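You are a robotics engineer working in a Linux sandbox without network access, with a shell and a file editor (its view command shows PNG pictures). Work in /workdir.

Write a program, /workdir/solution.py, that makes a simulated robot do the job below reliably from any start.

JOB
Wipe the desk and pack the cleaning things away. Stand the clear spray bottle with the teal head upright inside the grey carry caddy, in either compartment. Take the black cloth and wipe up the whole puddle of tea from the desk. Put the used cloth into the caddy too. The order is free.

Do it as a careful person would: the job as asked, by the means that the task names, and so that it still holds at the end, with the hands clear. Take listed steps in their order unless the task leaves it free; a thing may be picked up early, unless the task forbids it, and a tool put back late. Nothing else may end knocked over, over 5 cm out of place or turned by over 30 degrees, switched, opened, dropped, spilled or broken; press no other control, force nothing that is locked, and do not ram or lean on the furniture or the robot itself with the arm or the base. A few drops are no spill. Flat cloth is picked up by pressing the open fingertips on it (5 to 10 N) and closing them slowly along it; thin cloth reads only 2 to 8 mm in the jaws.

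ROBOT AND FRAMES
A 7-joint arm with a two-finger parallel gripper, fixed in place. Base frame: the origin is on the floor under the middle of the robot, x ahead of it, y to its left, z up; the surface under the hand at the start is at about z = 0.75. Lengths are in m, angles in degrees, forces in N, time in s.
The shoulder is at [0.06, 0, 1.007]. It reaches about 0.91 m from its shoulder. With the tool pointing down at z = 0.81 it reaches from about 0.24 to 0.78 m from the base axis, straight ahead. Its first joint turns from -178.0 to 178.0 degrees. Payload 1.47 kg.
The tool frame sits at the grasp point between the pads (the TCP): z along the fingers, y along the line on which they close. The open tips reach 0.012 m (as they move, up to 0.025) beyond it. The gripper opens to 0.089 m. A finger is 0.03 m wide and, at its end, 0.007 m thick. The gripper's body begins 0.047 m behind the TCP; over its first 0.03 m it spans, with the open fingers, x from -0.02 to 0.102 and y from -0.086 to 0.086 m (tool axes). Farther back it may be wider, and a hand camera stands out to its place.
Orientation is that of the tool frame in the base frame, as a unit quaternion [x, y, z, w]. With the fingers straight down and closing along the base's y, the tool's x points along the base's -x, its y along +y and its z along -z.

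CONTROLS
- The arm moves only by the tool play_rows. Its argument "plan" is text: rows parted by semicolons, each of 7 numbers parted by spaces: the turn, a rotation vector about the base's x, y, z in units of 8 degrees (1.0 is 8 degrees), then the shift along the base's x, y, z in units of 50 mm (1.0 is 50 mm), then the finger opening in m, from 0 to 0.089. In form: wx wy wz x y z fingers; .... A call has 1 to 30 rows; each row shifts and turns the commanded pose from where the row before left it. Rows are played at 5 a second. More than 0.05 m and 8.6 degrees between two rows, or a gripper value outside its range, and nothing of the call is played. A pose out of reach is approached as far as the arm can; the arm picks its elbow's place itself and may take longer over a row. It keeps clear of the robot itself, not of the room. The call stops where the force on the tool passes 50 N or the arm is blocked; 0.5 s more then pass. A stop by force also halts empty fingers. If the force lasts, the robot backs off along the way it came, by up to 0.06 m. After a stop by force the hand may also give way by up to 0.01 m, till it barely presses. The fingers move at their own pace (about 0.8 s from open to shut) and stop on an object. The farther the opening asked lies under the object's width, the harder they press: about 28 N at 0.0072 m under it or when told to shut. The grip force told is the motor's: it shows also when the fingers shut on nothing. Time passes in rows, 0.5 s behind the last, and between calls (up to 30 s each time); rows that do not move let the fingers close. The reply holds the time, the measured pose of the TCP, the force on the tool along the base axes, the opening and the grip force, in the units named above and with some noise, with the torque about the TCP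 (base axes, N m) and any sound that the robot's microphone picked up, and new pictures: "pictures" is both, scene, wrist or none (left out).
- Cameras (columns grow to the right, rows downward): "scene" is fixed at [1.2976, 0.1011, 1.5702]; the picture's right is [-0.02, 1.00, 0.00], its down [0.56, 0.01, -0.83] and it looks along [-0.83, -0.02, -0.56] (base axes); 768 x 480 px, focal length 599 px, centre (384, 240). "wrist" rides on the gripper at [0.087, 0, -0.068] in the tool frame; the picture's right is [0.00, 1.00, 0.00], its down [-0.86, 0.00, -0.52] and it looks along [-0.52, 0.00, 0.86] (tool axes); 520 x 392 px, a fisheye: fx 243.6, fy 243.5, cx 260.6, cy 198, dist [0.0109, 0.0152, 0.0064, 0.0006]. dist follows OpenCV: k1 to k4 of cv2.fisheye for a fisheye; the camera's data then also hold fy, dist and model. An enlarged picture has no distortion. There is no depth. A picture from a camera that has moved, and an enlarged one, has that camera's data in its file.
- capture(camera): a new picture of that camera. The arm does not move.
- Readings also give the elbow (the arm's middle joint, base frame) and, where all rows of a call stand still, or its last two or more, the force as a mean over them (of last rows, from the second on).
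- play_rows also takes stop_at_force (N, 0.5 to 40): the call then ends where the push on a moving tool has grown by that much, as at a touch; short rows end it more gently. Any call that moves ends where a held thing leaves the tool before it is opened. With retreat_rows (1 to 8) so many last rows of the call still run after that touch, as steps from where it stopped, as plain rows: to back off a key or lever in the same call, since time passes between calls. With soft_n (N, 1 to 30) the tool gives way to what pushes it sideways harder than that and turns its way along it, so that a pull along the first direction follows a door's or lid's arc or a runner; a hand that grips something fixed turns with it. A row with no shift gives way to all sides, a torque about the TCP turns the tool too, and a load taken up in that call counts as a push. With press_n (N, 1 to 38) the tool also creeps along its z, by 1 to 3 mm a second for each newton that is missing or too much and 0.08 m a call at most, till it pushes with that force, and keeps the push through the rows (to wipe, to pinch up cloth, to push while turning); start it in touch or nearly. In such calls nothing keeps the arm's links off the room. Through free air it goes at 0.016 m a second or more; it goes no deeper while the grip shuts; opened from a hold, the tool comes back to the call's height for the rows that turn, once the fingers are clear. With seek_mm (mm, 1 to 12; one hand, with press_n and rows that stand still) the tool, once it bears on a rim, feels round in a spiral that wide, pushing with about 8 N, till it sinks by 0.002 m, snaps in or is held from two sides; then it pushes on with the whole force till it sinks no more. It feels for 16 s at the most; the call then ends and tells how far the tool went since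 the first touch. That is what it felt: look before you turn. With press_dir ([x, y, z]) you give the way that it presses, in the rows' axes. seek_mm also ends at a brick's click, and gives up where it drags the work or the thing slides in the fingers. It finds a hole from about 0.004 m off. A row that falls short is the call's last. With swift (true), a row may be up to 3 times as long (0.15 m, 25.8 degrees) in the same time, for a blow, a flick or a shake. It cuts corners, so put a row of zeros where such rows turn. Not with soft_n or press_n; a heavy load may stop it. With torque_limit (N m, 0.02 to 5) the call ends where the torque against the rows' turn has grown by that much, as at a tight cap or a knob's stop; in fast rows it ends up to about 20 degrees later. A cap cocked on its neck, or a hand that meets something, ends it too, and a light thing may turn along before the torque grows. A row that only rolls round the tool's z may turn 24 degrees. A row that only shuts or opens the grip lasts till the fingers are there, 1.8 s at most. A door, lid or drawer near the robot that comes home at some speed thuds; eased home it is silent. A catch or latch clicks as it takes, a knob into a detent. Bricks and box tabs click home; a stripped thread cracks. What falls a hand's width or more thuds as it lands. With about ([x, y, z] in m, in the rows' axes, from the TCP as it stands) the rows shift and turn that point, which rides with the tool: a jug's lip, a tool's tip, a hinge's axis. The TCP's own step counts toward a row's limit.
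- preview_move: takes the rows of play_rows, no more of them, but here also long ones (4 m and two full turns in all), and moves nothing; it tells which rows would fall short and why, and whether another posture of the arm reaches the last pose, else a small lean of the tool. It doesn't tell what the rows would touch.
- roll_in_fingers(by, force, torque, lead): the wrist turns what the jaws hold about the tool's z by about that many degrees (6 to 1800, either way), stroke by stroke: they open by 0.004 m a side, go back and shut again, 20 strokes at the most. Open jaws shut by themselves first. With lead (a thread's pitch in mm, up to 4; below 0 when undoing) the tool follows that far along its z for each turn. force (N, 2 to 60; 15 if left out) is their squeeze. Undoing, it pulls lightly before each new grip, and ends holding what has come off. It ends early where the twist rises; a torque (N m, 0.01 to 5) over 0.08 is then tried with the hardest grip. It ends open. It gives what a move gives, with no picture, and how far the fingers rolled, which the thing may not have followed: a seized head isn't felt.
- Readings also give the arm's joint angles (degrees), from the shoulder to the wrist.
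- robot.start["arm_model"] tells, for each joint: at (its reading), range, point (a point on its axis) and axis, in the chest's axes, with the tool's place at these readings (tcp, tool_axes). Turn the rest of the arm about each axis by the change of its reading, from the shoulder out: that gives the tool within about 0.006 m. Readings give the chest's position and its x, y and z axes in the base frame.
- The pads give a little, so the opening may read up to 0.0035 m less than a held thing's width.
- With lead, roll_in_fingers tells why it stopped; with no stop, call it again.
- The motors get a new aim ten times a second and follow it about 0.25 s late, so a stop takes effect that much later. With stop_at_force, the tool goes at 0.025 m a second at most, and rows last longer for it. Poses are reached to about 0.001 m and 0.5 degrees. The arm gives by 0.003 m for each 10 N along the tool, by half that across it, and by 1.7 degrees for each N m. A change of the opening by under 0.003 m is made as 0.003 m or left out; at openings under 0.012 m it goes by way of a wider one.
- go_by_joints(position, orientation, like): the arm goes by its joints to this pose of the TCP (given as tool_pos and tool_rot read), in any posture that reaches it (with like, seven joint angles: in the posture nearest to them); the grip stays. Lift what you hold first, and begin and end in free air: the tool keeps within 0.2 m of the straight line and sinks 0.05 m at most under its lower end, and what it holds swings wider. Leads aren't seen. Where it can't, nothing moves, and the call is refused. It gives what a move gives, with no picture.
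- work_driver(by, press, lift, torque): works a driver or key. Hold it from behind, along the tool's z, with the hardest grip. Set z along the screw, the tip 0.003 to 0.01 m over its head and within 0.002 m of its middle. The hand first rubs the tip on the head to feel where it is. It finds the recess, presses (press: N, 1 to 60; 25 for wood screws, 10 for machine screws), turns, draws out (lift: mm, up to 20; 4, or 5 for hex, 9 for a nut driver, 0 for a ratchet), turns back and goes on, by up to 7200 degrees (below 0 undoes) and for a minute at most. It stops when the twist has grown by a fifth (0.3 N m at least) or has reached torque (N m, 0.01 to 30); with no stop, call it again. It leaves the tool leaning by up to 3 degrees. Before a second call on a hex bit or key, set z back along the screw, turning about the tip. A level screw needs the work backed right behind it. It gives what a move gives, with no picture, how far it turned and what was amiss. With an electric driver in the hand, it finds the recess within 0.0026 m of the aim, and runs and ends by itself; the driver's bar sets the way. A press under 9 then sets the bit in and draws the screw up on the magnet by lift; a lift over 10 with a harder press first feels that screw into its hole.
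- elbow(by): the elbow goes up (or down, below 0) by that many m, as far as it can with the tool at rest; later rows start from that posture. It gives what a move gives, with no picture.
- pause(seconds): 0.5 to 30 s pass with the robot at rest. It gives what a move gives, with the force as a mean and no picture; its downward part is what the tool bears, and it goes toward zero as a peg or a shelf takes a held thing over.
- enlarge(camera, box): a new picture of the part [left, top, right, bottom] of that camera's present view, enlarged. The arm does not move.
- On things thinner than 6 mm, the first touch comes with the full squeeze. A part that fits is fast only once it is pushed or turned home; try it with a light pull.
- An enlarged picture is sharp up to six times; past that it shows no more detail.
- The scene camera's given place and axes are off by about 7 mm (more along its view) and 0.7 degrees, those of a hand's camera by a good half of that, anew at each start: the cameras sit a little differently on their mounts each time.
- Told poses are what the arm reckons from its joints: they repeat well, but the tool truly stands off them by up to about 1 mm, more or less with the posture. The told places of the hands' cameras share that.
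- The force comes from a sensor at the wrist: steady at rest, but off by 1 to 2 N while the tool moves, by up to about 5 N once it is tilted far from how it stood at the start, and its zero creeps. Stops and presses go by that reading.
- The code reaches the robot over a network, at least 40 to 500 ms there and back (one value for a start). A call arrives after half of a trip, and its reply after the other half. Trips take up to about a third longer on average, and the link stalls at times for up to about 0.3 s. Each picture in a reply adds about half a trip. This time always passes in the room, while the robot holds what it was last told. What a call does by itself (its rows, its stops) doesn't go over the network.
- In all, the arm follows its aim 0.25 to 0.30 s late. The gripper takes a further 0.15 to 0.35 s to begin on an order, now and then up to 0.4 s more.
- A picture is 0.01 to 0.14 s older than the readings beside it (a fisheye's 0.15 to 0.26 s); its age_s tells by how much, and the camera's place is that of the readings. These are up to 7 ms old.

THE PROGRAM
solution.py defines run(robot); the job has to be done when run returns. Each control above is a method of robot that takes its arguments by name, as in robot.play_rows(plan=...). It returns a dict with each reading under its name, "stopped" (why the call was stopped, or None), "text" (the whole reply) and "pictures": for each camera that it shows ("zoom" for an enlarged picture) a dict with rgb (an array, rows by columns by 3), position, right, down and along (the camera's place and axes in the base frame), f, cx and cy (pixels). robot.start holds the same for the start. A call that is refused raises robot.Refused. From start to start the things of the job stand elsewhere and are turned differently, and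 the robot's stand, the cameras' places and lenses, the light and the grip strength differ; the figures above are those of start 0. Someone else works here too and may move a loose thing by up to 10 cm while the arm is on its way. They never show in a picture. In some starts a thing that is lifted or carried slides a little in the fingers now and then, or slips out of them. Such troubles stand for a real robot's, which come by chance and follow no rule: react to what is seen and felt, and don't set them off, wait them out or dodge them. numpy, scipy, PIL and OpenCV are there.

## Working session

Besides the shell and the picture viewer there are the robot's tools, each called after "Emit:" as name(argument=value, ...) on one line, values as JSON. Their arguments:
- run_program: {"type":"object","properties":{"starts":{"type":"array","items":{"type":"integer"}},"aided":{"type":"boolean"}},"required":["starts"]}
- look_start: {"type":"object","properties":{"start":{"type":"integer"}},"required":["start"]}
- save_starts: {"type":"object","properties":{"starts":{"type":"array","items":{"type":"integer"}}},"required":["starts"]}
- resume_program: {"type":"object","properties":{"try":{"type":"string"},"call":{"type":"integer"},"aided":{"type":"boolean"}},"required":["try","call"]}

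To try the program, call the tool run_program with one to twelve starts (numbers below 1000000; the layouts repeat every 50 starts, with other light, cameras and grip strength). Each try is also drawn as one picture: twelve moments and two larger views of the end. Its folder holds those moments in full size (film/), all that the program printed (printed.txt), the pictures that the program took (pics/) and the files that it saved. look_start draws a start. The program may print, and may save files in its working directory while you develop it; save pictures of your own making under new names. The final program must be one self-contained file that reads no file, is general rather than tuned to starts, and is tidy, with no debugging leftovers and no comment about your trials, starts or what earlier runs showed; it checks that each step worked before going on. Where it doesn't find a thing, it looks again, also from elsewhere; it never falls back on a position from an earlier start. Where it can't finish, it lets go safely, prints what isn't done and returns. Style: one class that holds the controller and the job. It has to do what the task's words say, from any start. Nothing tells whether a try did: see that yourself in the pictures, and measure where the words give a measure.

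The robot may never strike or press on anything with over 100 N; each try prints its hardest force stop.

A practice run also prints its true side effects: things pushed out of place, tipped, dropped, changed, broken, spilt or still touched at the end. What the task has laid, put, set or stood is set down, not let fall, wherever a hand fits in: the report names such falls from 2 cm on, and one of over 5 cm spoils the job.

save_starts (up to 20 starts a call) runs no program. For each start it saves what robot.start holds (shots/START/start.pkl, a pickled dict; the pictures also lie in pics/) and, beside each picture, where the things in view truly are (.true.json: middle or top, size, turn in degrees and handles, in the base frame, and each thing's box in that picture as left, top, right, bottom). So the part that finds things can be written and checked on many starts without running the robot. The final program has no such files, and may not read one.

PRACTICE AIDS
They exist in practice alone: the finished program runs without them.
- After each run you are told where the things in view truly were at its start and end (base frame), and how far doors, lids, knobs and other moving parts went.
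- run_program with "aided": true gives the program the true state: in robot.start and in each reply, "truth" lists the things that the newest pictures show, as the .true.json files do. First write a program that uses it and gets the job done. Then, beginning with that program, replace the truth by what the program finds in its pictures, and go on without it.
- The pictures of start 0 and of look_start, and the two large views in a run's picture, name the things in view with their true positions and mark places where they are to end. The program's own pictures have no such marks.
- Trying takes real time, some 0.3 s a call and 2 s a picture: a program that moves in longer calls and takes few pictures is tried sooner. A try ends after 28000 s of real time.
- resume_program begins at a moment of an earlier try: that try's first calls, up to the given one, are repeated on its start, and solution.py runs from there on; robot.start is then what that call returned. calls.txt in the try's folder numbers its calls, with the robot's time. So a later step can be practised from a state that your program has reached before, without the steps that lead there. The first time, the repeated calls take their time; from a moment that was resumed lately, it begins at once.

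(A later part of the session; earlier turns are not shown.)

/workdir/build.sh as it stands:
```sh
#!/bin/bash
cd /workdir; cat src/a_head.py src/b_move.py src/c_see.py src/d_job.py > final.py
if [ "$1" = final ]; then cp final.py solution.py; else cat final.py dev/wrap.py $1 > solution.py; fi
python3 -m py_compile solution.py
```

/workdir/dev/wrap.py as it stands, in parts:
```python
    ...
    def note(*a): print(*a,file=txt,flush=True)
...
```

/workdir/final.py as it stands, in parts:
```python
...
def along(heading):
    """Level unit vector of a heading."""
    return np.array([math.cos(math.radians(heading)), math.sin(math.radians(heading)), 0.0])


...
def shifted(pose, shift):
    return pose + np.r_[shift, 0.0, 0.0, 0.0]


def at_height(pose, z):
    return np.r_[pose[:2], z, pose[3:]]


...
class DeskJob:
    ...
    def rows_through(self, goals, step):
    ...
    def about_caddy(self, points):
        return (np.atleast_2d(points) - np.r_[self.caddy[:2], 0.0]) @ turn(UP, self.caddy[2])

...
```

```bash
cd /workdir && cat dev/fault.py; cat dev/wrap.py; cat dev/tr.sh; cat dev/ed.py; ls runs | tail -20; ls runs/027_start207; cat runs/027_start207/trace.txt | head -120
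```

```text
# ---- fault injection (development only)
def _inject(kinds):
    import zlib
    st={}
    def hook(job,tag,name,k):
        if 'rng' not in st:
            st['rng']=g=np.random.default_rng(zlib.crc32(job.robot.start['pictures']['wrist']['rgb'].tobytes()))
            st['kind']=kinds[g.integers(len(kinds))]; st['left']=None
        g=st['rng']; what,where,span=st['kind']
        if name!='play_rows' or st.get('done'): return
        if where not in tag: return
        if what=='drop':
            if not job.held or 'feel' in tag or 'press_n' in k: return
            rows=[r.split() for r in k['plan'].split(';')]
            if st['left'] is None: st['left']=int(g.integers(*span))
            n=st['left']
            if n>=len(rows): st['left']-=len(rows); return
            st['done']=True
            rows=rows[:n+1][-26:] if n<26 else rows[:26]
            rows+=[['0']*6+['0.06']]*2+[['0']*6+['0']]*2
            print('FAULT',what,where,n); job.note('FAULT',what,where,n)
            return dict(k,plan=';'.join(' '.join(r) for r in rows))
        if what=='toss':
            st['done']=True; d=g.uniform(*span)*along(job.caddy[2]+g.choice([90,-90])+g.uniform(-30,30))/0.05/3
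            rows=[['0','0','0','%.3f'%d[0],'%.3f'%d[1],'0','0']]*3+[['0']*7]*4+[['0']*6+['0.06']]*3+[['0']*6+['0']]*2
            print('FAULT',what,where,np.round(d*0.15,2)); job.note('FAULT',what,where)
            return dict(k,plan=';'.join(' '.join(r) for r in rows))
        st['done']=True
        d=g.uniform(0.04,0.1)*along(g.uniform(0,360)); a=g.uniform(-15,15)
        print('FAULT',what,where,np.round(d[:2],2),round(a)); job.note('FAULT',what,where,d,a)
        if what=='cloth':
            old=job.see_cloth
            def once(v):
                job.see_cloth=old; c=old(v); return dict(c,points=c['points']+d,middle=c['middle']+d)
            job.see_cloth=once; job.cloth=dict(job.cloth,middle=job.cloth['middle']+d)
        if what=='caddy': job.caddy=job.caddy+np.r_[d[:2],a]
        if what=='bottle': job.bottle=dict(job.bottle,foot=job.bottle['foot']+d,heading=job.bottle['heading']+a)
    HOOKS.append(hook)


# ---- development wrapper
HOOKS=[]
def run(robot):
    import pickle, sys, traceback
    log=[]; txt=open('trace.txt','w'); seen={}
    def note(*a): print(*a,file=txt,flush=True)
    class Proxy:
        start=robot.start; Refused=robot.Refused
        def __getattr__(s,name):
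            def call(**k):
                st=[f.name for f in traceback.extract_stack()[:-1] if f.filename.endswith('solution.py') and f.name not in('play','run','call','<lambda>','inner','persist','<listcomp>')]
                tag='/'.join(st)
                for h in HOOKS: k=h(job,tag,name,k) or k
                r=getattr(robot,name)(**k)
                if r.get('pictures'):
                    log.append((tag,dict(r,caddy=job.caddy,**{x:job.now[x] for x in('tool_pos','tool_rot','opening','t')})))
                    for t in r.get('truth',[]):
                        if t['name'] in('spray bottle','cleaning caddy','cloth'):
                            v=(t['centre'],t.get('yaw'),t.get('tilt'),t.get('top_z'))
                            if seen.get(t['name'])!=v: note('    TRUTH',t['name'],*v); seen[t['name']]=v
                    note('  pic',len(log)-1,tag)
                elif 'tool_pos' in r:
                    old=job.now; job.now=r; p=job.pose; job.now=old
                    note('%.1f'%r['t'],tag,{x:y for x,y in k.items() if x!='plan'} or '','%.3f %.3f %.3f %.0f %.0f %.0f'%tuple(p),'F',r['ft_force'],'o',r['opening'],r['grasp_force'],'T',r['torque'],'q',[round(q) for q in r['joint angles']],'elz %.2f'%r['elbow'][2],(r['stopped'] or '')[:110],r.get('sound') or '')
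                return r
            return call
    job=DeskJob(Proxy())
    def spy(name,fmt):
        f=getattr(job,name)
        def inner(*a,**k):
            r=f(*a,**k); note('   ',name,None if r is None else fmt(r)); return r
        inner.__name__=name
        setattr(job,name,inner)
    spy('see_caddy',lambda r:np.round(r,3).tolist())
    spy('see_standing_bottle',lambda r:'%s %.0f fit %.2f'%(np.round(r['foot'],3).tolist(),r['heading'],r['fit']))
    spy('see_cloth',lambda r:'%s %.0f area %.3f'%(np.round(r['middle'],3).tolist(),r['heading'],len(r['points'])*9e-6))
    spy('see_lying_bottle',lambda r:'%s %.0f fit %.2f'%(np.round(r['foot'],3).tolist(),r['heading'],r['fit']))
    spy('pinch_on_caddy',lambda r:np.round(r,3).tolist())
    spy('see_packed_cloth',lambda r:{k:round(float(v),4) for k,v in r.items()})
    spy('tea_left',lambda r:'%s %d'%(np.round(r.mean(0),3).tolist(),len(r)))
    spy('recover',str)
    job.note=note
    try: job.run()
    except Exception as e:
        note(traceback.format_exc()); print('EXC',repr(e)[:200])
    try: Proxy().capture(camera='scene')
    finally: pickle.dump(log,open('log.pkl','wb'))
#!/bin/bash
# compact trace of a run
cut -c1-300 /workdir/runs/$1/trace.txt | sed 's/ T \[.*elz [0-9.]*//; s/stopped in row/ROW/; s/the force on the tool changed by as much.*/touch/; s/travel\/move/tr/; s/stop_at_force/saf/'
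def sub(path,a,b):
    path={'A':'src/a_head.py','B':'src/b_move.py','C':'src/c_see.py','D':'src/d_job.py'}.get(path,path)
    s=open('/workdir/'+path).read(); assert s.count(a)==1,(path,a,s.count(a)); open('/workdir/'+path,'w').write(s.replace(a,b))
def setdef(path,name,text):
    import re
    path={'A':'src/a_head.py','B':'src/b_move.py','C':'src/c_see.py','D':'src/d_job.py'}.get(path,path)
    s=open('/workdir/'+path).read()
    m=re.search(r'(    @\w+\n)?    def %s\(.*?(?=\n\n    (?:def |@|# ---)|\n\n\ndef |\n?\Z)'%name,s,re.S); assert m,name
    if text: s=s[:m.start()]+text.rstrip('\n')+s[m.end():]
    else: s=s[:m.start()].rstrip('\n')+s[m.end():]
    open('/workdir/'+path,'w').write(s)
022_start163
023_start163
024_start163
025_start153
026_start200
026_start203
026_start206
026_start209
026_start212
026_start215
026_start218
026_start221
026_start224
026_start227
027_start201
027_start204
027_start207
027_start210
027_start213
027_start216
calls.txt
film
film.png
log.pkl
pics
printed.txt
solution.py
trace.txt
5.4 survey/move  0.420 -0.000 1.249 0 -0 -0 F [-0.1, 0.1, 0.0] o 0.0887 0.1 T [-0.02, -0.02, 0.0] q [55, -18, -40, 82, -12, 112, 12] elz 1.30  
7.2 survey/move  0.420 0.000 1.250 0 32 -0 F [-0.1, 0.1, 0.0] o 0.0887 0.1 T [-0.01, -0.02, -0.03] q [48, -47, -22, 115, -31, 80, 26] elz 1.24  
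    TRUTH spray bottle [0.814, 0.119, 0.85] -71.0 0 None
    TRUTH cleaning caddy [0.487, 0.473, 0.855] 117.0 0 None
    TRUTH cloth [0.571, -0.336, 0.752] None None 0.762
  pic 0 survey/look
    see_caddy [0.482, 0.45, 117.359]
    see_standing_bottle [0.806, 0.116, 0.75] -73 fit 0.89
    see_cloth [0.577, -0.341, 0.75] 152 area 0.094
9.8 wipe_up/pick_cloth/set_grip  0.420 0.000 1.250 0 32 0 F [-0.2, 0.1, 0.2] o 0.0887 0.0 T [-0.01, -0.02, -0.03] q [48, -47, -22, 115, -31, 80, 26] elz 1.24  
12.6 wipe_up/pick_cloth/find_cloth/search/travel/move  0.528 -0.309 1.206 -34 20 0 F [0.1, 0.2, -0.1] o 0.0887 0.1 T [-0.02, 0.0, -0.01] q [78, -19, -94, 78, -24, 80, 14] elz 1.28  
  pic 1 wipe_up/pick_cloth/find_cloth/search/look
    see_cloth [0.571, -0.335, 0.75] 154 area 0.091
15.7 wipe_up/pick_cloth/travel/move  0.570 -0.334 0.879 -26 0 -0 F [0.2, 0.3, 0.2] o 0.0887 0.0 T [-0.05, 0.02, 0.0] q [105, -48, -120, 86, -43, 71, 17] elz 1.18  
  pic 2 wipe_up/pick_cloth/look
    see_cloth [0.559, -0.326, 0.75] 156 area 0.078
21.5 wipe_up/pick_cloth/pinch/feel {'stop_at_force': 4.0} 0.571 -0.335 0.764 -26 -0 0 F [0.1, 0.4, 1.3] o 0.0887 0.2 T [-0.07, 0.01, 0.0] q [108, -57, -128, 89, -50, 60, 20] elz 1.14 stopped in row 7: the force on the tool changed by as much as was asked; the commanded pose now lies on the ro 
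22.9 wipe_up/pick_cloth/pinch {'press_n': 7.0} 0.572 -0.336 0.764 -26 0 0 F [-0.6, 0.4, 6.3] o 0.0893 0.2 T [-0.08, 0.03, -0.01] q [108, -57, -128, 88, -50, 60, 20] elz 1.14  
36.3 wipe_up/pick_cloth/pinch/set_grip {'press_n': 7.0} 0.572 -0.336 0.777 -26 1 0 F [0.7, 0.0, 7.2] o 0.0065 14.4 T [-0.16, 0.01, 0.0] q [108, -56, -127, 89, -50, 60, 20] elz 1.15  
40.0 wipe_up/pick_cloth/pinch/rise/move  0.571 -0.335 1.036 -26 -0 0 F [-0.1, 0.4, -0.7] o 0.0043 8.3 T [-0.07, -0.02, 0.0] q [111, -42, -116, 65, -37, 92, 11] elz 1.21  
43.0 wipe_up/wipe/travel/move  0.498 -0.037 1.040 0 -0 -0 F [0.1, 0.3, -0.4] o 0.0036 6.9 T [-0.05, 0.01, -0.01] q [74, -24, -66, 112, -23, 79, 14] elz 1.28  
45.3 wipe_up/wipe/move  0.498 -0.035 0.901 0 0 0 F [0.1, 0.4, -0.3] o 0.0036 6.8 T [-0.06, 0.01, -0.02] q [85, -20, -86, 129, -24, 55, 14] elz 1.28  
51.0 wipe_up/wipe/feel {'stop_at_force': 4.0} 0.499 -0.035 0.784 -0 0 0 F [0.0, 0.1, 1.5] o 0.0036 6.0 T [-0.03, -0.04, -0.01] q [112, -29, -118, 132, -40, 40, 24] elz 1.25 stopped in row 7: the force on the tool changed by as much as was asked; the commanded pose now lies on the ro 
57.6 wipe_up/wipe {'press_n': 6.0, 'press_dir': [0.0, 0.0, -1.0]} 0.536 -0.045 0.782 -0 0 -0 F [-0.9, -0.9, 6.0] o 0.0036 6.9 T [-0.09, -0.02, -0.01] q [118, -35, -121, 124, -45, 45, 26] elz 1.23  
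64.3 wipe_up/wipe {'press_n': 6.0, 'press_dir': [0.0, 0.0, -1.0]} 0.512 0.009 0.782 0 0 -0 F [1.3, -0.5, 6.2] o 0.0036 6.1 T [-0.03, -0.05, -0.01] q [118, -34, -116, 130, -47, 44, 34] elz 1.24  
66.3 wipe_up/wipe {'press_n': 6.0, 'press_dir': [0.0, 0.0, -1.0]} 0.499 -0.034 0.781 0 0 -0 F [-0.6, 1.8, 6.9] o 0.0036 6.3 T [-0.04, 0.01, -0.01] q [110, -33, -115, 132, -46, 43, 28] elz 1.24  
69.7 wipe_up/wipe/rise/move  0.498 -0.036 1.038 -0 0 -0 F [0.0, 0.3, -0.8] o 0.0036 6.3 T [-0.05, -0.01, -0.01] q [77, -27, -67, 113, -26, 80, 17] elz 1.28  
72.0 wipe_up/tea_left/travel/move  0.483 -0.236 1.060 -5 10 -0 F [-0.2, 0.4, -0.8] o 0.0036 6.4 T [-0.06, -0.04, -0.03] q [62, -40, -70, 109, -38, 78, 4] elz 1.24  
    TRUTH cloth [0.484, -0.237, 0.972] None None 1.074
  pic 3 wipe_up/tea_left/look
    tea_left None
78.2 pack_cloth/lower_cloth/go_over_caddy/travel/move  0.413 0.417 1.100 117 0 -10 F [-0.1, 0.1, -0.2] o 0.0036 6.3 T [-0.02, -0.01, -0.04] q [111, 13, -68, 91, 10, 75, -74] elz 1.29  
    TRUTH cloth [0.42, 0.417, 1.012] None None 1.113
  pic 4 pack_cloth/lower_cloth/go_over_caddy/caddy_stayed/look
    see_caddy None
81.1 pack_cloth/lower_cloth/go_over_caddy/find_caddy/search/travel/move  0.361 0.354 1.150 117 0 -10 F [0.0, 0.2, -0.5] o 0.0036 6.2 T [-0.02, 0.0, -0.03] q [122, -18, -57, 98, -22, 85, -52] elz 1.29  
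83.9 pack_cloth/lower_cloth/go_over_caddy/find_caddy/search/travel/move  0.543 0.212 1.207 47 20 -0 F [-0.3, 0.3, -0.3] o 0.0036 6.6 T [-0.05, -0.03, -0.03] q [109, -13, -78, 85, -7, 78, -17] elz 1.30  
85.5 pack_cloth/lower_cloth/go_over_caddy/find_caddy/search/travel/move  0.617 0.244 1.206 47 20 0 F [-0.3, 0.7, -0.6] o 0.0036 6.5 T [-0.1, -0.05, -0.05] q [160, -30, -112, 60, -25, 87, -11] elz 1.25  
    TRUTH cloth [0.625, 0.246, 1.116] None None 1.222
  pic 5 pack_cloth/lower_cloth/go_over_caddy/find_caddy/search/look
    see_caddy [0.485, 0.467, 118.38]
88.4 pack_cloth/lower_cloth/go_over_caddy/travel/move  0.543 0.212 1.206 47 20 0 F [-0.8, 0.1, -0.7] o 0.0036 6.4 T [-0.01, -0.1, -0.06] q [107, -8, -80, 85, -1, 78, -21] elz 1.30  
91.4 pack_cloth/lower_cloth/go_over_caddy/travel/move  0.417 0.430 1.100 118 -0 -10 F [-0.3, 0.2, -0.5] o 0.0036 6.6 T [-0.03, -0.03, -0.03] q [171, -26, -101, 86, -31, 82, -49] elz 1.27  
    TRUTH cloth [0.426, 0.427, 1.011] None None 1.113
  pic 6 pack_cloth/lower_cloth/go_over_caddy/caddy_stayed/look
    see_caddy [0.493, 0.467, 118.16]
FAULT toss lower_cloth/move
97.0 pack_cloth/lower_cloth/move  0.387 0.421 1.100 118 -0 -10 F [-0.3, 0.5, 0.0] o 0.0 22.7 T [-0.07, -0.03, -0.03] q [161, -19, -94, 92, -26, 79, -49] elz 1.28  
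100.0 recover/let_go/set_grip  0.387 0.421 1.100 118 -0 -10 F [-0.3, 0.7, 0.1] o 0.0304 0.0 T [-0.1, -0.03, -0.04] q [161, -19, -94, 92, -26, 79, -49] elz 1.28  
101.4 recover/rise/move  0.387 0.420 1.150 118 -0 -10 F [0.1, 0.2, 0.2] o 0.0304 0.3 T [-0.04, 0.02, -0.02] q [168, -20, -97, 82, -26, 88, -50] elz 1.28  
    recover None
104.4 pack_cloth/cloth_side/find_caddy/search/travel/move  0.454 0.424 1.207 47 20 -0 F [-0.1, 0.3, 0.1] o 0.0304 0.1 T [-0.04, 0.01, -0.04] q [171, -19, -108, 73, -23, 80, 12] elz 1.28  
    TRUTH cloth [0.417, 0.428, 0.791] None None 0.878
  pic 7 pack_cloth/cloth_side/find_caddy/search/look
    see_caddy [0.488, 0.469, 117.772]
  pic 8 pack_cloth/cloth_side/look
    see_packed_cloth {-1: 0.0, 0: 0.0, 1: 0.0184}
106.6 pack_bottle/bottle_packed/find_caddy/search/travel/move  0.449 0.426 1.206 47 20 0 F [-0.3, 0.2, 0.1] o 0.0304 0.0 T [-0.04, -0.03, -0.05] q [171, -19, -107, 74, -22, 81, 13] elz 1.28  
  pic 9 pack_bottle/bottle_packed/find_caddy/search/look
    see_caddy [0.489, 0.468, 117.973]
  pic 10 pack_bottle/bottle_packed/look
    see_packed_cloth {-1: 0.0, 0: 0.0, 1: 0.0183}
110.8 pack_bottle/bottle_packed/find_bottle/search/travel/move  0.584 0.080 1.192 9 39 0 F [-0.3, 0.4, 0.6] o 0.0304 0.0 T [-0.05, 0.03, -0.07] q [139, 23, -140, 113, 27, 47, -19] elz 1.29  
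  pic 11 pack_bottle/bottle_packed/find_bottle/search/look
    see_standing_bottle [0.809, 0.114, 0.75] -69 fit 0.87
    see_lying_bottle None
113.8 pack_bottle/pick_bottle/set_grip  0.584 0.081 1.192 9 39 0 F [-0.3, 0.4, 0.5] o 0.0884 0.0 T [-0.05, 0.02, -0.07] q [139, 24, -139, 113, 27, 47, -19] elz 1.29  
116.3 pack_bottle/pick_bottle/travel/move  0.759 0.173 1.063 -50 45 -0 F [-0.1, 0.1, 0.3] o 0.0884 0.0 T [0.03, 0.01, 0.01] q [55, 59, -69, 54, 15, 70, 62] elz 1.14  
  pic 12 pack_bottle/pick_bottle/confirm_bottle/look
    see_standing_bottle [0.813, 0.113, 0.75] -67 fit 0.74
118.4 pack_bottle/pick_bottle/move  0.784 0.145 1.029 -47 45 0 F [-0.2, 0.6, 0.4] o 0.0884 0.0 T [-0.02, 0.0, -0.02] q [53, 60, -67, 59, 16, 60, 58] elz 1.14  
  pic 13 pack_bottle/pick_bottle/confirm_bottle/look
    see_standing_bottle [0.813, 0.114, 0.75] -70 fit 0.82
120.4 pack_bottle/pick_bottle/move  0.813 0.114 0.986 -50 45 0 F [-0.2, 0.5, 0.2] o 0.0884 0.0 T [-0.02, 0.0, -0.01] q [46, 65, -65, 53, 17, 60, 61] elz 1.11  
  pic 14 pack_bottle/pick_bottle/confirm_bottle/look
    see_standing_bottle [0.812, 0.118, 0.75] -69 fit 0.87
125.7 pack_bottle/pick_bottle/clasp_bottle/set_grip  0.813 0.114 0.987 -50 45 0 F [-0.5, 0.1, 0.4] o 0.0248 26.9 T [0.02, -0.01, 0.02] q [45, 65, -64, 52, 17, 60, 61] elz 1.11  
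127.7 pack_bottle/pick_bottle/move  0.802 0.112 1.066 -50 45 0 F [-0.5, 0.6, -2.2] o 0.0248 27.1 T [-0.04, -0.06, 0.01] q [42, 61, -64, 43, 15, 69, 58] elz 1.13  
130.2 pack_bottle/lower_bottle/go_over_caddy/travel/move  0.723 0.100 1.240 -9 45 -0 F [-0.5, -0.1, -1.4] o 0.0248 27.6 T [0.01, 0.04, -0.02] q [64, 21, -66, 79, 10, 48, 12] elz 1.27  
134.3 pack_bottle/lower_bottle/go_over_caddy/travel/move  0.518 0.473 1.235 106 45 -0 F [-0.3, 0.4, -2.2] o 0.0248 27.7 T [-0.07, 0.01, -0.04] q [42, 38, -33, 36, 66, 99, -71] elz 1.21  
    TRUTH spray bottle [0.519, 0.472, 1.1] 106.0 1 None
  pic 15 pack_bottle/lower_bottle/go_over_caddy/caddy_stayed/look
    see_caddy [0.494, 0.475, 119.317]
137.5 pack_bottle/lower_bottle/go_over_caddy/travel/move  0.518 0.473 1.240 64 45 0 F [-0.5, 0.1, -2.3] o 0.0248 27.7 T [0.0, -0.02, -0.09] q [85, 13, -51, 80, 35, 53, -37] elz 1.29  
138.8 pack_bottle/lower_bottle/go_over_caddy/travel/move  0.543 0.502 1.240 64 45 0 F [-0.5, 0.2, -2.3] o 0.0248 27.2 T [-0.03, -0.02, -0.1] q [75, 24, -48, 67, 43, 60, -38] elz 1.26  
140.8 pack_bottle/lower_bottle/go_over_caddy/travel/move  0.542 0.502 1.141 108 45 -0 F [-0.3, 0.6, -2.1] o 0.0248 27.6 T [-0.09, 0.01, -0.03] q [46, 40, -29, 49, 63, 88, -82] elz 1.20  
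    TRUTH spray bottle [0.543, 0.502, 1.005] 108.0 1 None
  pic 16 pack_bottle/lower_bottle/go_over_caddy/caddy_stayed/look
    see_caddy [0.486, 0.465, 113.525]
144.1 pack_bottle/lower_bottle/go_over_caddy/find_caddy/search/travel/move  0.543 0.502 1.240 64 45 -0 F [-0.7, 0.3, -2.3] o 0.0248 27.5 T [-0.03, -0.03, -0.12] q [76, 23, -48, 68, 43, 58, -39] elz 1.26  
146.8 pack_bottle/lower_bottle/go_over_caddy/find_caddy/search/travel/move  0.619 0.256 1.240 48 46 -0 F [-0.6, 0.4, -2.1] o 0.0248 27.3 T [-0.05, -0.02, -0.11] q [76, 1, -58, 91, 27, 51, -39] elz 1.30  
148.0 pack_bottle/lower_bottle/go_over_caddy/find_caddy/search/travel/move  0.620 0.257 1.204 48 46 -0 F [-0.2, 0.5, -1.7] o 0.0248 26.9 T [-0.1, 0.04, -0.1] q [76, -1, -56, 97, 28, 45, -41] elz 1.30  
    TRUTH spray bottle [0.619, 0.257, 1.068] 48.0 1 None
  pic 17 pack_bottle/lower_bottle/go_over_caddy/find_caddy/search/look
    see_caddy [0.49, 0.457, 116.506]
150.6 pack_bottle/lower_bottle/go_over_caddy/travel/move  0.620 0.258 1.240 48 46 -0 F [-0.3, 0.2, -1.9] o 0.0248 26.6 T [-0.05, 0.02, -0.08] q [75, 1, -57, 90, 28, 51, -40] elz 1.30  
153.0 pack_bottle/lower_bottle/go_over_caddy/travel/move  0.527 0.468 1.234 105 45 0 F [-0.4, 0.3, -2.2] o 0.0248 26.9 T [-0.05, 0.0, -0.05] q [43, 40, -38, 35, 70, 100, -71] elz 1.21  
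    TRUTH spray bottle [0.526, 0.466, 1.098] 105.0 0 None
  pic 18 pack_bottle/lower_bottle/go_over_caddy/caddy_stayed/look
    see_caddy [0.493, 0.47, 117.822]
156.1 pack_bottle/lower_bottle/go_over_caddy/travel/move  0.526 0.468 1.240 63 45 0 F [-0.5, 0.4, -2.4] o 0.0248 27.4 T [-0.03, -0.01, -0.09] q [90, 16, -60, 79, 41, 55, -39] elz 1.28  
157.4 pack_bottle/lower_bottle/go_over_caddy/travel/move  0.544 0.496 1.240 64 45 -0 F [-0.6, 0.3, -2.0] o 0.0248 27.2 T [-0.07, -0.01, -0.11] q [80, 24, -56, 68, 47, 60, -40] elz 1.26  
159.4 pack_bottle/lower_bottle/go_over_caddy/travel/move  0.543 0.497 1.140 106 45 -0 F [-0.4, 0.7, -2.2] o 0.0248 27.2 T [-0.09, 0.01, -0.04] q [51, 38, -38, 53, 67, 89, -83] elz 1.21  
    TRUTH spray bottle [0.544, 0.496, 1.004] 106.0 1 None
  pic 19 pack_bottle/lower_bottle/go_over_caddy/caddy_stayed/look
    see_caddy [0.487, 0.464, 113.414]
161.8 pack_bottle/lower_bottle/move  0.538 0.486 1.140 113 45 -0 F [-0.5, 0.3, -2.4] o 0.0248 27.4 T [-0.03, 0.0, -0.06] q [45, 43, -35, 44, 68, 97, -86] elz 1.19  
168.8 pack_bottle/lower_bottle/feel {'stop_at_force': 3.0} 0.538 0.487 0.990 113 45 -0 F [-0.4, 0.5, -2.1] o 0.0248 27.1 T [-0.08, 0.0, -0.03] q [55, 41, -37, 72, 69, 82, -104] elz 1.20 stopped in row 9: the force on the tool changed by as much as was asked; the commanded pose now lies on the ro 
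172.0 pack_bottle/lower_bottle/let_go/set_grip  0.538 0.487 0.990 113 45 0 F [-0.5, 0.5, -0.1] o 0.0697 0.0 T [-0.07, -0.01, -0.03] q [55, 41, -37, 72, 70, 83, -104] elz 1.20  
174.0 pack_bottle/lower_bottle/move  0.547 0.466 1.091 113 45 0 F [-0.4, 0.3, -0.2] o 0.0697 0.1 T [-0.04, 0.02, -0.03] q [48, 39, -36, 58, 67, 92, -94] elz 1.21  
176.6 pack_bottle/bottle_packed/find_caddy/search/travel/move  0.448 0.421 1.207 47 20 -0 F [-0.5, 0.5, -0.1] o 0.0697 0.1 T [-0.07, -0.06, -0.06] q [100, 13, -63, 75, 14, 79, -8] elz 1.29  
    TRUTH spray bottle [0.541, 0.487, 0.854] 113.0 0 None
  pic 20 pack_bottle/bottle_packed/find_caddy/search/look
    see_caddy [0.487, 0.466, 117.753]
  pic 21 pack_bottle/bottle_packed/look
    see_packed_cloth {-1: 0.0, 0: 0.0, 1: 0.0197}
179.6 pack_bottle/bottle_packed/find_bottle/search/travel/move  0.380 0.327 1.192 46 39 -0 F [-0.4, 0.2, -0.3] o 0.0697 0.1 T [-0.01, -0.04, -0.09] q [96, -40, -34, 123, -38, 56, 27] elz 1.26  
  pic 22 pack_bottle/bottle_packed/find_bottle/search/look
    see_standing_bottle [0.538, 0.485, 0.75] 114 fit 0.91
    see_lying_bottle None
```

View /workdir/runs/027_start207/film.png

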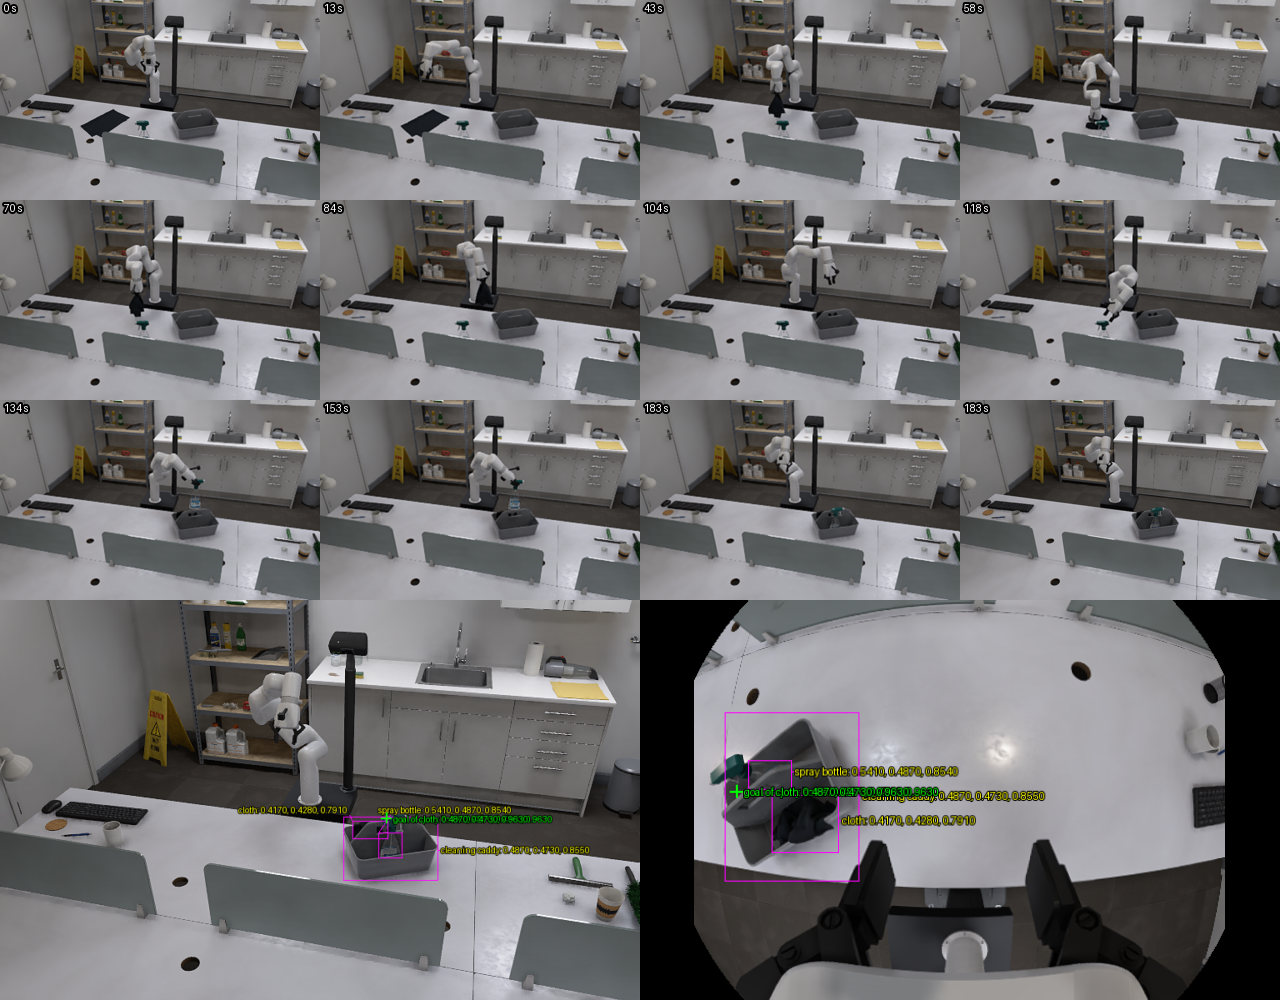

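```bash
cd /workdir && grep -l "pinch_on_caddy \[" runs/*/trace.txt; grep -c "pinch_on_caddy" runs/02[67]*/trace.txt; cat v/f.py | tail -3; cat v/x.py; cat dev/stat.py
```

```text
runs/026_start200/trace.txt:0
runs/026_start203/trace.txt:1
runs/026_start206/trace.txt:0
runs/026_start209/trace.txt:0
runs/026_start212/trace.txt:1
runs/026_start215/trace.txt:0
runs/026_start218/trace.txt:0
runs/026_start221/trace.txt:1
runs/026_start224/trace.txt:1
runs/026_start227/trace.txt:0
runs/027_start201/trace.txt:0
runs/027_start204/trace.txt:0
runs/027_start207/trace.txt:0
runs/027_start210/trace.txt:0
runs/027_start213/trace.txt:0
runs/027_start216/trace.txt:0
        if what=='bottle': job.bottle=dict(job.bottle,foot=job.bottle['foot']+d,heading=job.bottle['heading']+a)
    HOOKS.append(hook)
_inject([('toss','lower_cloth/move',(0.03,0.08))])

def _exp(self):
    self.heading=0.0
    self.grip=min(self.now['opening'],OPEN)
    self.persist(self.pack_bottle); self.persist(self.withdraw)
DeskJob.run=_exp
import sys,re,glob,numpy as np
for pre in sys.argv[1:]:
  for r in sorted(glob.glob('/workdir/runs/%s*/trace.txt'%pre),key=lambda s:int(re.findall(r'start(\d+)',s)[0])):
    L=open(r).read().splitlines(); Q=[];E=[];o=[];out=[];np_=0;FF=[0]
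    for l in L:
        m=re.search(r'^\S+ (\S*) (\{.*\})? ?(\S+) (\S+) (\S+) (\S+) (\S+) (\S+) F (\[.*?\]) o (\S+) (\S+) T .* q (\[.*\]) elz ([\d.]+)(.*)',l)
        if not m: continue
        t=m[1]; Q.append(eval(m[12])); E.append(float(m[13])); f=eval(m[9])
        if 'pinch/set_grip' in t: np_+=1
        if 'pinch/rise' in t or 'lower_cloth/feel' in t: o.append('%.1f/%.0f'%(float(m[10])*1e3,float(m[11])))
        if 'lower_cloth/feel' in t: out.append('cl z%s p%s r%s%s'%(m[5],m[7],m[8],' TOUCH' if 'stopped' in l else ''))
        if 'lower_bottle/feel' in t: out.append('bt z%s'%m[5])
        if 'wipe/feel' in t: out.append('w%s'%m[5])
        if not m[2]: FF.append(np.hypot(*f[:2]))
        if m[14].strip() and 'feel' not in t: out.append('['+t.split('/')[-2]+':'+m[14].strip()[:45]+']')
    Q=np.array(Q); print(r.split('/')[-2][9:],'q',np.abs(Q).max(0)[[0,2,3,4,6]],'elz',min(E),'pin',np_,' '.join(o),' '.join(out[:8]),'Fxy %.1f'%max(FF))
```

```bash
cd /workdir && python3 - <<'E'
s=open('dev/fault.py').read()
s=s.replace("        st['done']=True\n        d=g.uniform(0.04","""        if what=='drape':
            st['done']=True; p=job.pose; side=np.sign(job.about_caddy(p[:3])[0][1]); a=along(job.caddy[2]+90)*side
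            if span=='handle': goals=[at_height(p,1.03),shifted(at_height(p,1.03),-0.13*a),shifted(at_height(p,0.99),-0.14*a)]
            else: goals=[at_height(p,0.99),shifted(at_height(p,0.97),0.13*a),shifted(at_height(p,0.90),0.15*a)]
            rows=job.rows_through(goals,0.025)
            rows=[['%.4f'%v for v in (*s/8,*d/0.05,0)] for s,d,o in rows]+[['0']*7]*2+[['0']*6+['0.06']]*3+[['0']*5+['0.8','0.06']]*3+[['0']*6+['0']]*3
            print('FAULT',what,span,len(rows)); job.note('FAULT',what,span)
            return dict(k,plan=';'.join(' '.join(r) for r in rows))
        st['done']=True
        d=g.uniform(0.04""")
open('dev/fault.py','w').write(s)
E
cp dev/fault.py v/f.py; echo "_inject([('drape','lower_cloth/move','handle'),('drape','lower_cloth/move','rim')])" >> v/f.py; ./build.sh v/f.py
```

```text
(no output)
```

Emit:
run_program(starts=[251,254,257,260,263,266], aided=true)

```text
start 251: the program ran to its end; ended at 226 s after 96 calls; force stops 0; side effects: none; picture: runs/028_start251/film.png
truly, at the start (base frame, m): spray bottle middle [0.814, 0.069, 0.85], turned -71.0 degrees; cleaning caddy middle [0.484, 0.316, 0.855], turned -116.0 degrees; cloth middle [0.571, -0.386, 0.752], its own corners [[0.441, -0.19, 0.751], [0.49, -0.204, 0.751], [0.795, -0.411, 0.751], [0.781, -0.328, 0.751]], 54% lying open
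truly, at the end (base frame, m): spray bottle middle [0.532, 0.286, 0.854], turned 61.0 degrees; cleaning caddy middle [0.484, 0.316, 0.855], turned -116.0 degrees; cloth middle [0.399, 0.306, 0.787], its own corners [[0.387, 0.289, 0.755], [0.383, 0.297, 0.756], [0.431, 0.308, 0.755], [0.423, 0.403, 0.755]], 10% lying open; spray head middle [0.535, 0.29, 0.888], turned 61.0 degrees; spray nozzle middle [0.561, 0.337, 0.999], turned to 0.0 degrees (shut 0.0, open 90.0); spray trigger middle [0.55, 0.317, 0.964], turned to -0.0 degrees (shut 0.0, open 19.0)
truly, parts that move: spray nozzle turns from 0 (shut) to 90 (open) degrees: 0 at the start, 0 to 0 on the way, 0 at the end; spray trigger turns from 0 (shut) to 19 (open) degrees: -0 at the start, -0 to -0 on the way, -0 at the end
FAULT drape rim 25
pack_cloth: the cloth slipped out of the fingers
Done.

start 254: the program ran to its end; ended at 241 s after 92 calls; force stops 0; side effects: none; picture: runs/028_start254/film.png
truly, at the start (base frame, m): spray bottle middle [0.764, 0.119, 0.85], turned -71.0 degrees; cleaning caddy middle [0.425, 0.456, 0.855], turned 148.0 degrees; cloth middle [0.521, -0.336, 0.752], its own corners [[0.391, -0.14, 0.751], [0.44, -0.154, 0.751], [0.745, -0.361, 0.751], [0.731, -0.278, 0.751]], 54% lying open
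truly, at the end (base frame, m): spray bottle middle [0.459, 0.498, 0.854], turned -19.0 degrees; cleaning caddy middle [0.425, 0.456, 0.855], turned 148.0 degrees; cloth middle [0.392, 0.404, 0.781], its own corners [[0.373, 0.44, 0.755], [0.362, 0.419, 0.755], [0.349, 0.424, 0.755], [0.355, 0.435, 0.772]], 9% lying open
truly, parts that move: spray nozzle turns from 0 (shut) to 90 (open) degrees: 0 at the start, 0 to 0 on the way, 0 at the end; spray trigger turns from 0 (shut) to 19 (open) degrees: -0 at the start, -0 to -0 on the way, -0 at the end
FAULT drape handle 22
pack_cloth: the cloth slipped out of the fingers
Done.

start 257: the program ran to its end; ended at 160 s after 66 calls; force stops 0; side effects: none; picture: runs/028_start257/film.png
truly, at the start (base frame, m): spray bottle middle [0.814, 0.119, 0.85], turned -71.0 degrees; cleaning caddy middle [0.487, 0.473, 0.855], turned 117.0 degrees; cloth middle [0.571, -0.336, 0.752], its own corners [[0.441, -0.14, 0.751], [0.49, -0.154, 0.751], [0.795, -0.361, 0.751], [0.781, -0.278, 0.751]], 54% lying open
truly, at the end (base frame, m): spray bottle middle [0.536, 0.493, 0.854], turned 104.0 degrees; cleaning caddy middle [0.487, 0.473, 0.855], turned 117.0 degrees; cloth middle [0.345, 0.407, 0.795], its own corners [[0.383, 0.376, 0.816], [0.365, 0.403, 0.826], [0.372, 0.443, 0.835], [0.352, 0.484, 0.751]], 11% lying open
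truly, parts that move: spray nozzle turns from 0 (shut) to 90 (open) degrees: 0 at the start, 0 to 0 on the way, 0 at the end; spray trigger turns from 0 (shut) to 19 (open) degrees: -0 at the start, -0 to -0 on the way, -0 at the end
FAULT drape rim 25
pack_cloth: the cloth slipped out of the fingers
Done.

start 260: the program ran to its end; ended at 228 s after 90 calls; force stops 0; side effects: none; picture: runs/028_start260/film.png
truly, at the start (base frame, m): spray bottle middle [0.814, 0.069, 0.85], turned -71.0 degrees; cleaning caddy middle [0.441, 0.412, 0.855], turned -108.0 degrees; cloth middle [0.571, -0.386, 0.752], its own corners [[0.441, -0.19, 0.751], [0.49, -0.204, 0.751], [0.795, -0.411, 0.751], [0.781, -0.328, 0.751]], 54% lying open
truly, at the end (base frame, m): spray bottle middle [0.49, 0.407, 0.854], turned 72.0 degrees; cleaning caddy middle [0.441, 0.412, 0.855], turned -108.0 degrees; cloth middle [0.376, 0.433, 0.789], its own corners [[0.351, 0.475, 0.764], [0.351, 0.49, 0.781], [0.376, 0.486, 0.77], [0.371, 0.458, 0.822]], 8% lying open
truly, parts that move: spray nozzle turns from 0 (shut) to 90 (open) degrees: 0 at the start, 0 to 0 on the way, 0 at the end; spray trigger turns from 0 (shut) to 19 (open) degrees: -0 at the start, -0 to -0 on the way, -0 at the end
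FAULT drape handle 22
pack_cloth: the cloth slipped out of the fingers
Done.

start 263: the program ran to its end; ended at 247 s after 90 calls; force stops 0; side effects: none; picture: runs/028_start263/film.png
truly, at the start (base frame, m): spray bottle middle [0.764, 0.019, 0.85], turned -71.0 degrees; cleaning caddy middle [0.538, 0.248, 0.855], turned 1.0 degrees; cloth middle [0.521, -0.435, 0.752], its own corners [[0.391, -0.24, 0.751], [0.44, -0.254, 0.751], [0.745, -0.46, 0.751], [0.731, -0.378, 0.751]], 54% lying open
truly, at the end (base frame, m): spray bottle middle [0.536, 0.302, 0.854], turned 2.0 degrees; cleaning caddy middle [0.538, 0.248, 0.855], turned 1.0 degrees; cloth middle [0.523, 0.186, 0.784], its own corners [[0.599, 0.197, 0.755], [0.573, 0.214, 0.8], [0.591, 0.189, 0.756], [0.542, 0.203, 0.755]], 10% lying open; spray head middle [0.541, 0.302, 0.888], turned 2.0 degrees; spray nozzle middle [0.595, 0.305, 0.999], turned to 0.0 degrees (shut 0.0, open 90.0); spray trigger middle [0.572, 0.304, 0.964], turned to -0.0 degrees (shut 0.0, open 19.0)
truly, parts that move: spray nozzle turns from 0 (shut) to 90 (open) degrees: 0 at the start, 0 to 0 on the way, 0 at the end; spray trigger turns from 0 (shut) to 19 (open) degrees: -0 at the start, -0 to -0 on the way, -0 at the end
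FAULT drape handle 22
pack_cloth: the cloth slipped out of the fingers
Done.

start 266: the program ran to its end; ended at 293 s after 124 calls; force stops 0; side effects: cloth on the floor; picture: runs/028_start266/film.png
truly, at the start (base frame, m): spray bottle middle [0.764, 0.069, 0.85], turned -71.0 degrees; cleaning caddy middle [0.432, 0.472, 0.855], turned -72.0 degrees; cloth middle [0.521, -0.386, 0.752], its own corners [[0.391, -0.19, 0.751], [0.44, -0.204, 0.751], [0.745, -0.411, 0.751], [0.731, -0.328, 0.751]], 54% lying open
truly, at the end (base frame, m): spray bottle middle [0.379, 0.459, 0.854], turned 109.0 degrees; cleaning caddy middle [0.432, 0.472, 0.855], turned -72.0 degrees
truly, parts that move: spray nozzle turns from 0 (shut) to 90 (open) degrees: 0 at the start, 0 to 0 on the way, 0 at the end; spray trigger turns from 0 (shut) to 19 (open) degrees: -0 at the start, -0 to -0 on the way, -0 at the end
FAULT drape rim 25
pack_cloth: the cloth slipped out of the fingers
pack_cloth: the cloth was not found
pack_cloth: the cloth was not found
pack_cloth: the cloth was not found
pack_cloth: the cloth was not found
Not done: packing the cloth
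```

```bash
cd /workdir && for r in 028_start257 028_start266 028_start251; do echo == $r; dev/tr.sh $r | sed -n '/FAULT/,/pack_bottle/p' | head -40 | cut -c1-190; done
```

```text
== 028_start257
FAULT drape rim
81.7 pack_cloth/lower_cloth/move  0.285 0.379 1.020 118 -0 -10 F [-0.3, -0.1, 0.2] o 0.0 22.4  
85.2 recover/let_go/set_grip  0.285 0.379 1.020 118 -0 -10 F [-0.3, -0.1, 0.1] o 0.0299 0.3  
87.4 recover/rise/move  0.284 0.380 1.150 118 -0 -10 F [-0.3, -0.1, 0.1] o 0.0299 0.0  
    recover None
90.3 pack_cloth/cloth_side/find_caddy/search/tr  0.447 0.423 1.206 47 20 0 F [0.0, 0.0, 0.2] o 0.0299 0.0  
    TRUTH cloth [0.345, 0.407, 0.795] None None 0.878
  pic 5 pack_cloth/cloth_side/find_caddy/search/look
    see_caddy [0.483, 0.476, 116.709]
  pic 6 pack_cloth/cloth_side/look
    see_packed_cloth {-1: 0.0, 0: 0.0001, 1: 0.0043}
92.6 pack_bottle/bottle_packed/find_caddy/search/tr  0.444 0.433 1.206 49 20 -0 F [-0.4, -0.2, 0.2] o 0.0299 0.1  
== 028_start266
FAULT drape rim
96.1 pack_cloth/lower_cloth/move  0.218 0.404 1.021 109 -0 -10 F [0.1, 0.0, 0.0] o 0.0 20.4  
99.5 recover/let_go/set_grip  0.218 0.404 1.021 109 -0 -10 F [0.2, 0.0, -0.1] o 0.03 0.1  
102.0 recover/rise/move  0.219 0.404 1.151 109 -0 -10 F [0.0, 0.0, 0.0] o 0.03 0.1  
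    recover None
103.8 pack_cloth/cloth_side/find_caddy/search/tr  0.219 0.403 1.150 81 -0 -10 F [0.1, 0.0, 0.0] o 0.03 0.2  
105.8 pack_cloth/cloth_side/find_caddy/search/tr  0.395 0.425 1.206 52 20 -0 F [0.0, -0.1, -0.2] o 0.03 0.0  
    TRUTH cloth [0.165, 0.472, 0.019] None None 0.07
  pic 6 pack_cloth/cloth_side/find_caddy/search/look
    see_caddy [0.432, 0.475, 108.665]
  pic 7 pack_cloth/cloth_side/look
    see_packed_cloth {-1: 0.0, 0: 0.0, 1: 0.0}
110.3 pack_cloth/pick_cloth/set_grip  0.394 0.425 1.206 52 20 -0 F [-0.1, -0.1, 0.0] o 0.0884 0.1  
115.5 pack_cloth/pick_cloth/find_cloth/search/tr  0.480 -0.345 1.207 -39 20 -0 F [0.4, 0.0, -0.1] o 0.0884 0.1  
  pic 8 pack_cloth/pick_cloth/find_cloth/search/look
    see_cloth None
118.8 pack_cloth/pick_cloth/find_cloth/search/tr  0.420 0.001 1.250 -0 32 0 F [0.1, -0.2, 0.0] o 0.0884 0.0  
  pic 9 pack_cloth/pick_cloth/find_cloth/search/look
    see_cloth None
122.0 pack_cloth/pick_cloth/find_cloth/search/tr  0.360 0.281 1.250 45 30 -0 F [0.2, -0.1, 0.0] o 0.0884 0.0  
  pic 10 pack_cloth/pick_cloth/find_cloth/search/look
    see_cloth None
126.6 pack_cloth/pick_cloth/find_cloth/search/tr  0.359 -0.282 1.250 -45 30 -0 F [0.1, 0.1, 0.0] o 0.0884 0.1  
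  pic 11 pack_cloth/pick_cloth/find_cloth/search/look
    see_cloth None
130.1 pack_cloth/pick_cloth/find_cloth/search/tr  0.581 0.001 1.250 -0 45 0 F [0.2, -0.1, 0.0] o 0.0884 0.1  
  pic 12 pack_cloth/pick_cloth/find_cloth/search/look
    see_cloth None
131.9 recover/rise/move  0.580 0.001 1.250 -0 45 0 F [0.1, 0.0, 0.0] o 0.0884 0.2  
    recover None
135.4 pack_cloth/cloth_side/find_caddy/search/tr  0.395 0.429 1.206 52 20 -0 F [0.1, 0.0, 0.0] o 0.0884 0.1  
  pic 13 pack_cloth/cloth_side/find_caddy/search/look
    see_caddy [0.432, 0.476, 108.604]
  pic 14 pack_cloth/cloth_side/look
    see_packed_cloth {-1: 0.0, 0: 0.0, 1: 0.0}
139.1 pack_cloth/pick_cloth/set_grip  0.396 0.429 1.207 52 20 -0 F [0.1, 0.0, 0.0] o 0.0884 0.1  
144.3 pack_cloth/pick_cloth/find_cloth/search/tr  0.482 -0.345 1.207 -39 20 0 F [0.2, 0.3, 0.0] o 0.0884 0.1  
  pic 15 pack_cloth/pick_cloth/find_cloth/search/look
    see_cloth None
147.7 pack_cloth/pick_cloth/find_cloth/search/tr  0.419 0.001 1.250 -0 32 0 F [0.1, -0.1, -0.1] o 0.0884 0.0  
== 028_start251
FAULT drape rim
84.5 pack_cloth/lower_cloth/move  0.271 0.414 1.021 64 0 -10 F [-0.2, -0.2, 0.3] o 0.0 20.2  
87.8 recover/let_go/set_grip  0.271 0.414 1.021 64 0 -10 F [-0.3, -0.1, 0.2] o 0.03 0.0  
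90.1 recover/rise/move  0.271 0.414 1.150 65 0 -10 F [-0.3, -0.1, 0.3] o 0.03 0.0  
    recover None
92.2 pack_cloth/cloth_side/find_caddy/search/tr  0.440 0.272 1.207 35 20 0 F [0.0, 0.4, 0.5] o 0.03 0.1  
    TRUTH cloth [0.331, 0.369, 0.77] None None 0.839
  pic 6 pack_cloth/cloth_side/find_caddy/search/look
    see_caddy [0.485, 0.314, 63.831]
  pic 7 pack_cloth/cloth_side/look
    see_packed_cloth {-1: 0.0, 0: 0.0, 1: 0.0}
95.9 pack_cloth/pick_cloth/set_grip  0.440 0.273 1.207 35 20 0 F [0.2, 0.4, 0.7] o 0.0888 0.0  
100.1 pack_cloth/pick_cloth/find_cloth/search/tr  0.524 -0.353 1.207 -37 20 0 F [-0.4, 0.1, 0.4] o 0.0888 0.1  
  pic 8 pack_cloth/pick_cloth/find_cloth/search/look
    see_cloth None
103.2 pack_cloth/pick_cloth/find_cloth/search/tr  0.420 0.000 1.249 -0 32 -0 F [0.2, 0.5, 0.4] o 0.0888 0.0  
  pic 9 pack_cloth/pick_cloth/find_cloth/search/look
    see_cloth None
106.2 pack_cloth/pick_cloth/find_cloth/search/tr  0.360 0.281 1.251 45 30 -0 F [0.4, 1.0, 0.7] o 0.0888 0.0  
  pic 10 pack_cloth/pick_cloth/find_cloth/search/look
    see_cloth [0.322, 0.385, 0.75] 63 area 0.014
107.9 pack_cloth/pick_cloth/find_cloth/search/tr  0.289 0.336 1.206 56 20 0 F [0.3, 0.6, 0.4] o 0.0888 0.1  
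  pic 11 pack_cloth/pick_cloth/find_cloth/search/look
    see_cloth [0.334, 0.376, 0.75] 65 area 0.019
109.9 pack_cloth/pick_cloth/find_caddy/search/tr  0.439 0.279 1.206 36 20 -0 F [0.3, 0.6, 0.5] o 0.0888 0.1  
  pic 12 pack_cloth/pick_cloth/find_caddy/search/look
    see_caddy [0.486, 0.312, 64.315]
  pic 13 pack_cloth/pick_cloth/look
    pinch_on_caddy None
114.6 pack_cloth/pick_cloth/tr  0.273 0.377 1.101 124 0 -0 F [-0.3, -0.3, 0.3] o 0.0888 0.0  
116.7 pack_cloth/pick_cloth/tr  0.274 0.375 0.880 125 -0 0 F [-0.3, -0.2, 0.5] o 0.0888 0.0  
  pic 14 pack_cloth/pick_cloth/look
    see_cloth [0.358, 0.379, 0.75] 50 area 0.041
122.6 pack_cloth/pick_cloth/pinch/feel {'saf': 4.0} 0.274 0.377 0.766 125 -0 -0 F [-0.7, -0.3, 2.5] o 0.0891 0.5 ROW 7: touch
124.0 pack_cloth/pick_cloth/pinch {'press_n': 7.0} 0.275 0.378 0.765 125 -0 -0 F [0.7, -0.6, 5.1] o 0.0896 1.3  
135.0 pack_cloth/pick_cloth/pinch/set_grip {'press_n': 7.0} 0.275 0.379 0.778 125 -0 -1 F [-0.7, -0.7, 3.3] o 0.0219 0.2 ROW 15: the held thing left the tool; the commanded pose is now the m
136.7 pack_cloth/pick_cloth/pinch {'press_n': 7.0} 0.276 0.380 0.777 125 0 -1 F [0.0, -1.2, 6.3] o 0.0224 0.7  
140.0 pack_cloth/pick_cloth/pinch/set_grip {'press_n': 7.0} 0.276 0.381 0.779 125 0 -1 F [0.1, -0.2, 7.1] o 0.0065 19.1  
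143.8 pack_cloth/pick_cloth/pinch/rise/move  0.275 0.378 1.036 125 0 -1 F [-0.2, -0.1, -0.2] o 0.0057 17.8  
147.0 pack_cloth/lower_cloth/go_over_caddy/tr  0.416 0.346 1.099 64 -0 -10 F [-0.3, -0.2, -0.1] o 0.0057 17.0  
```

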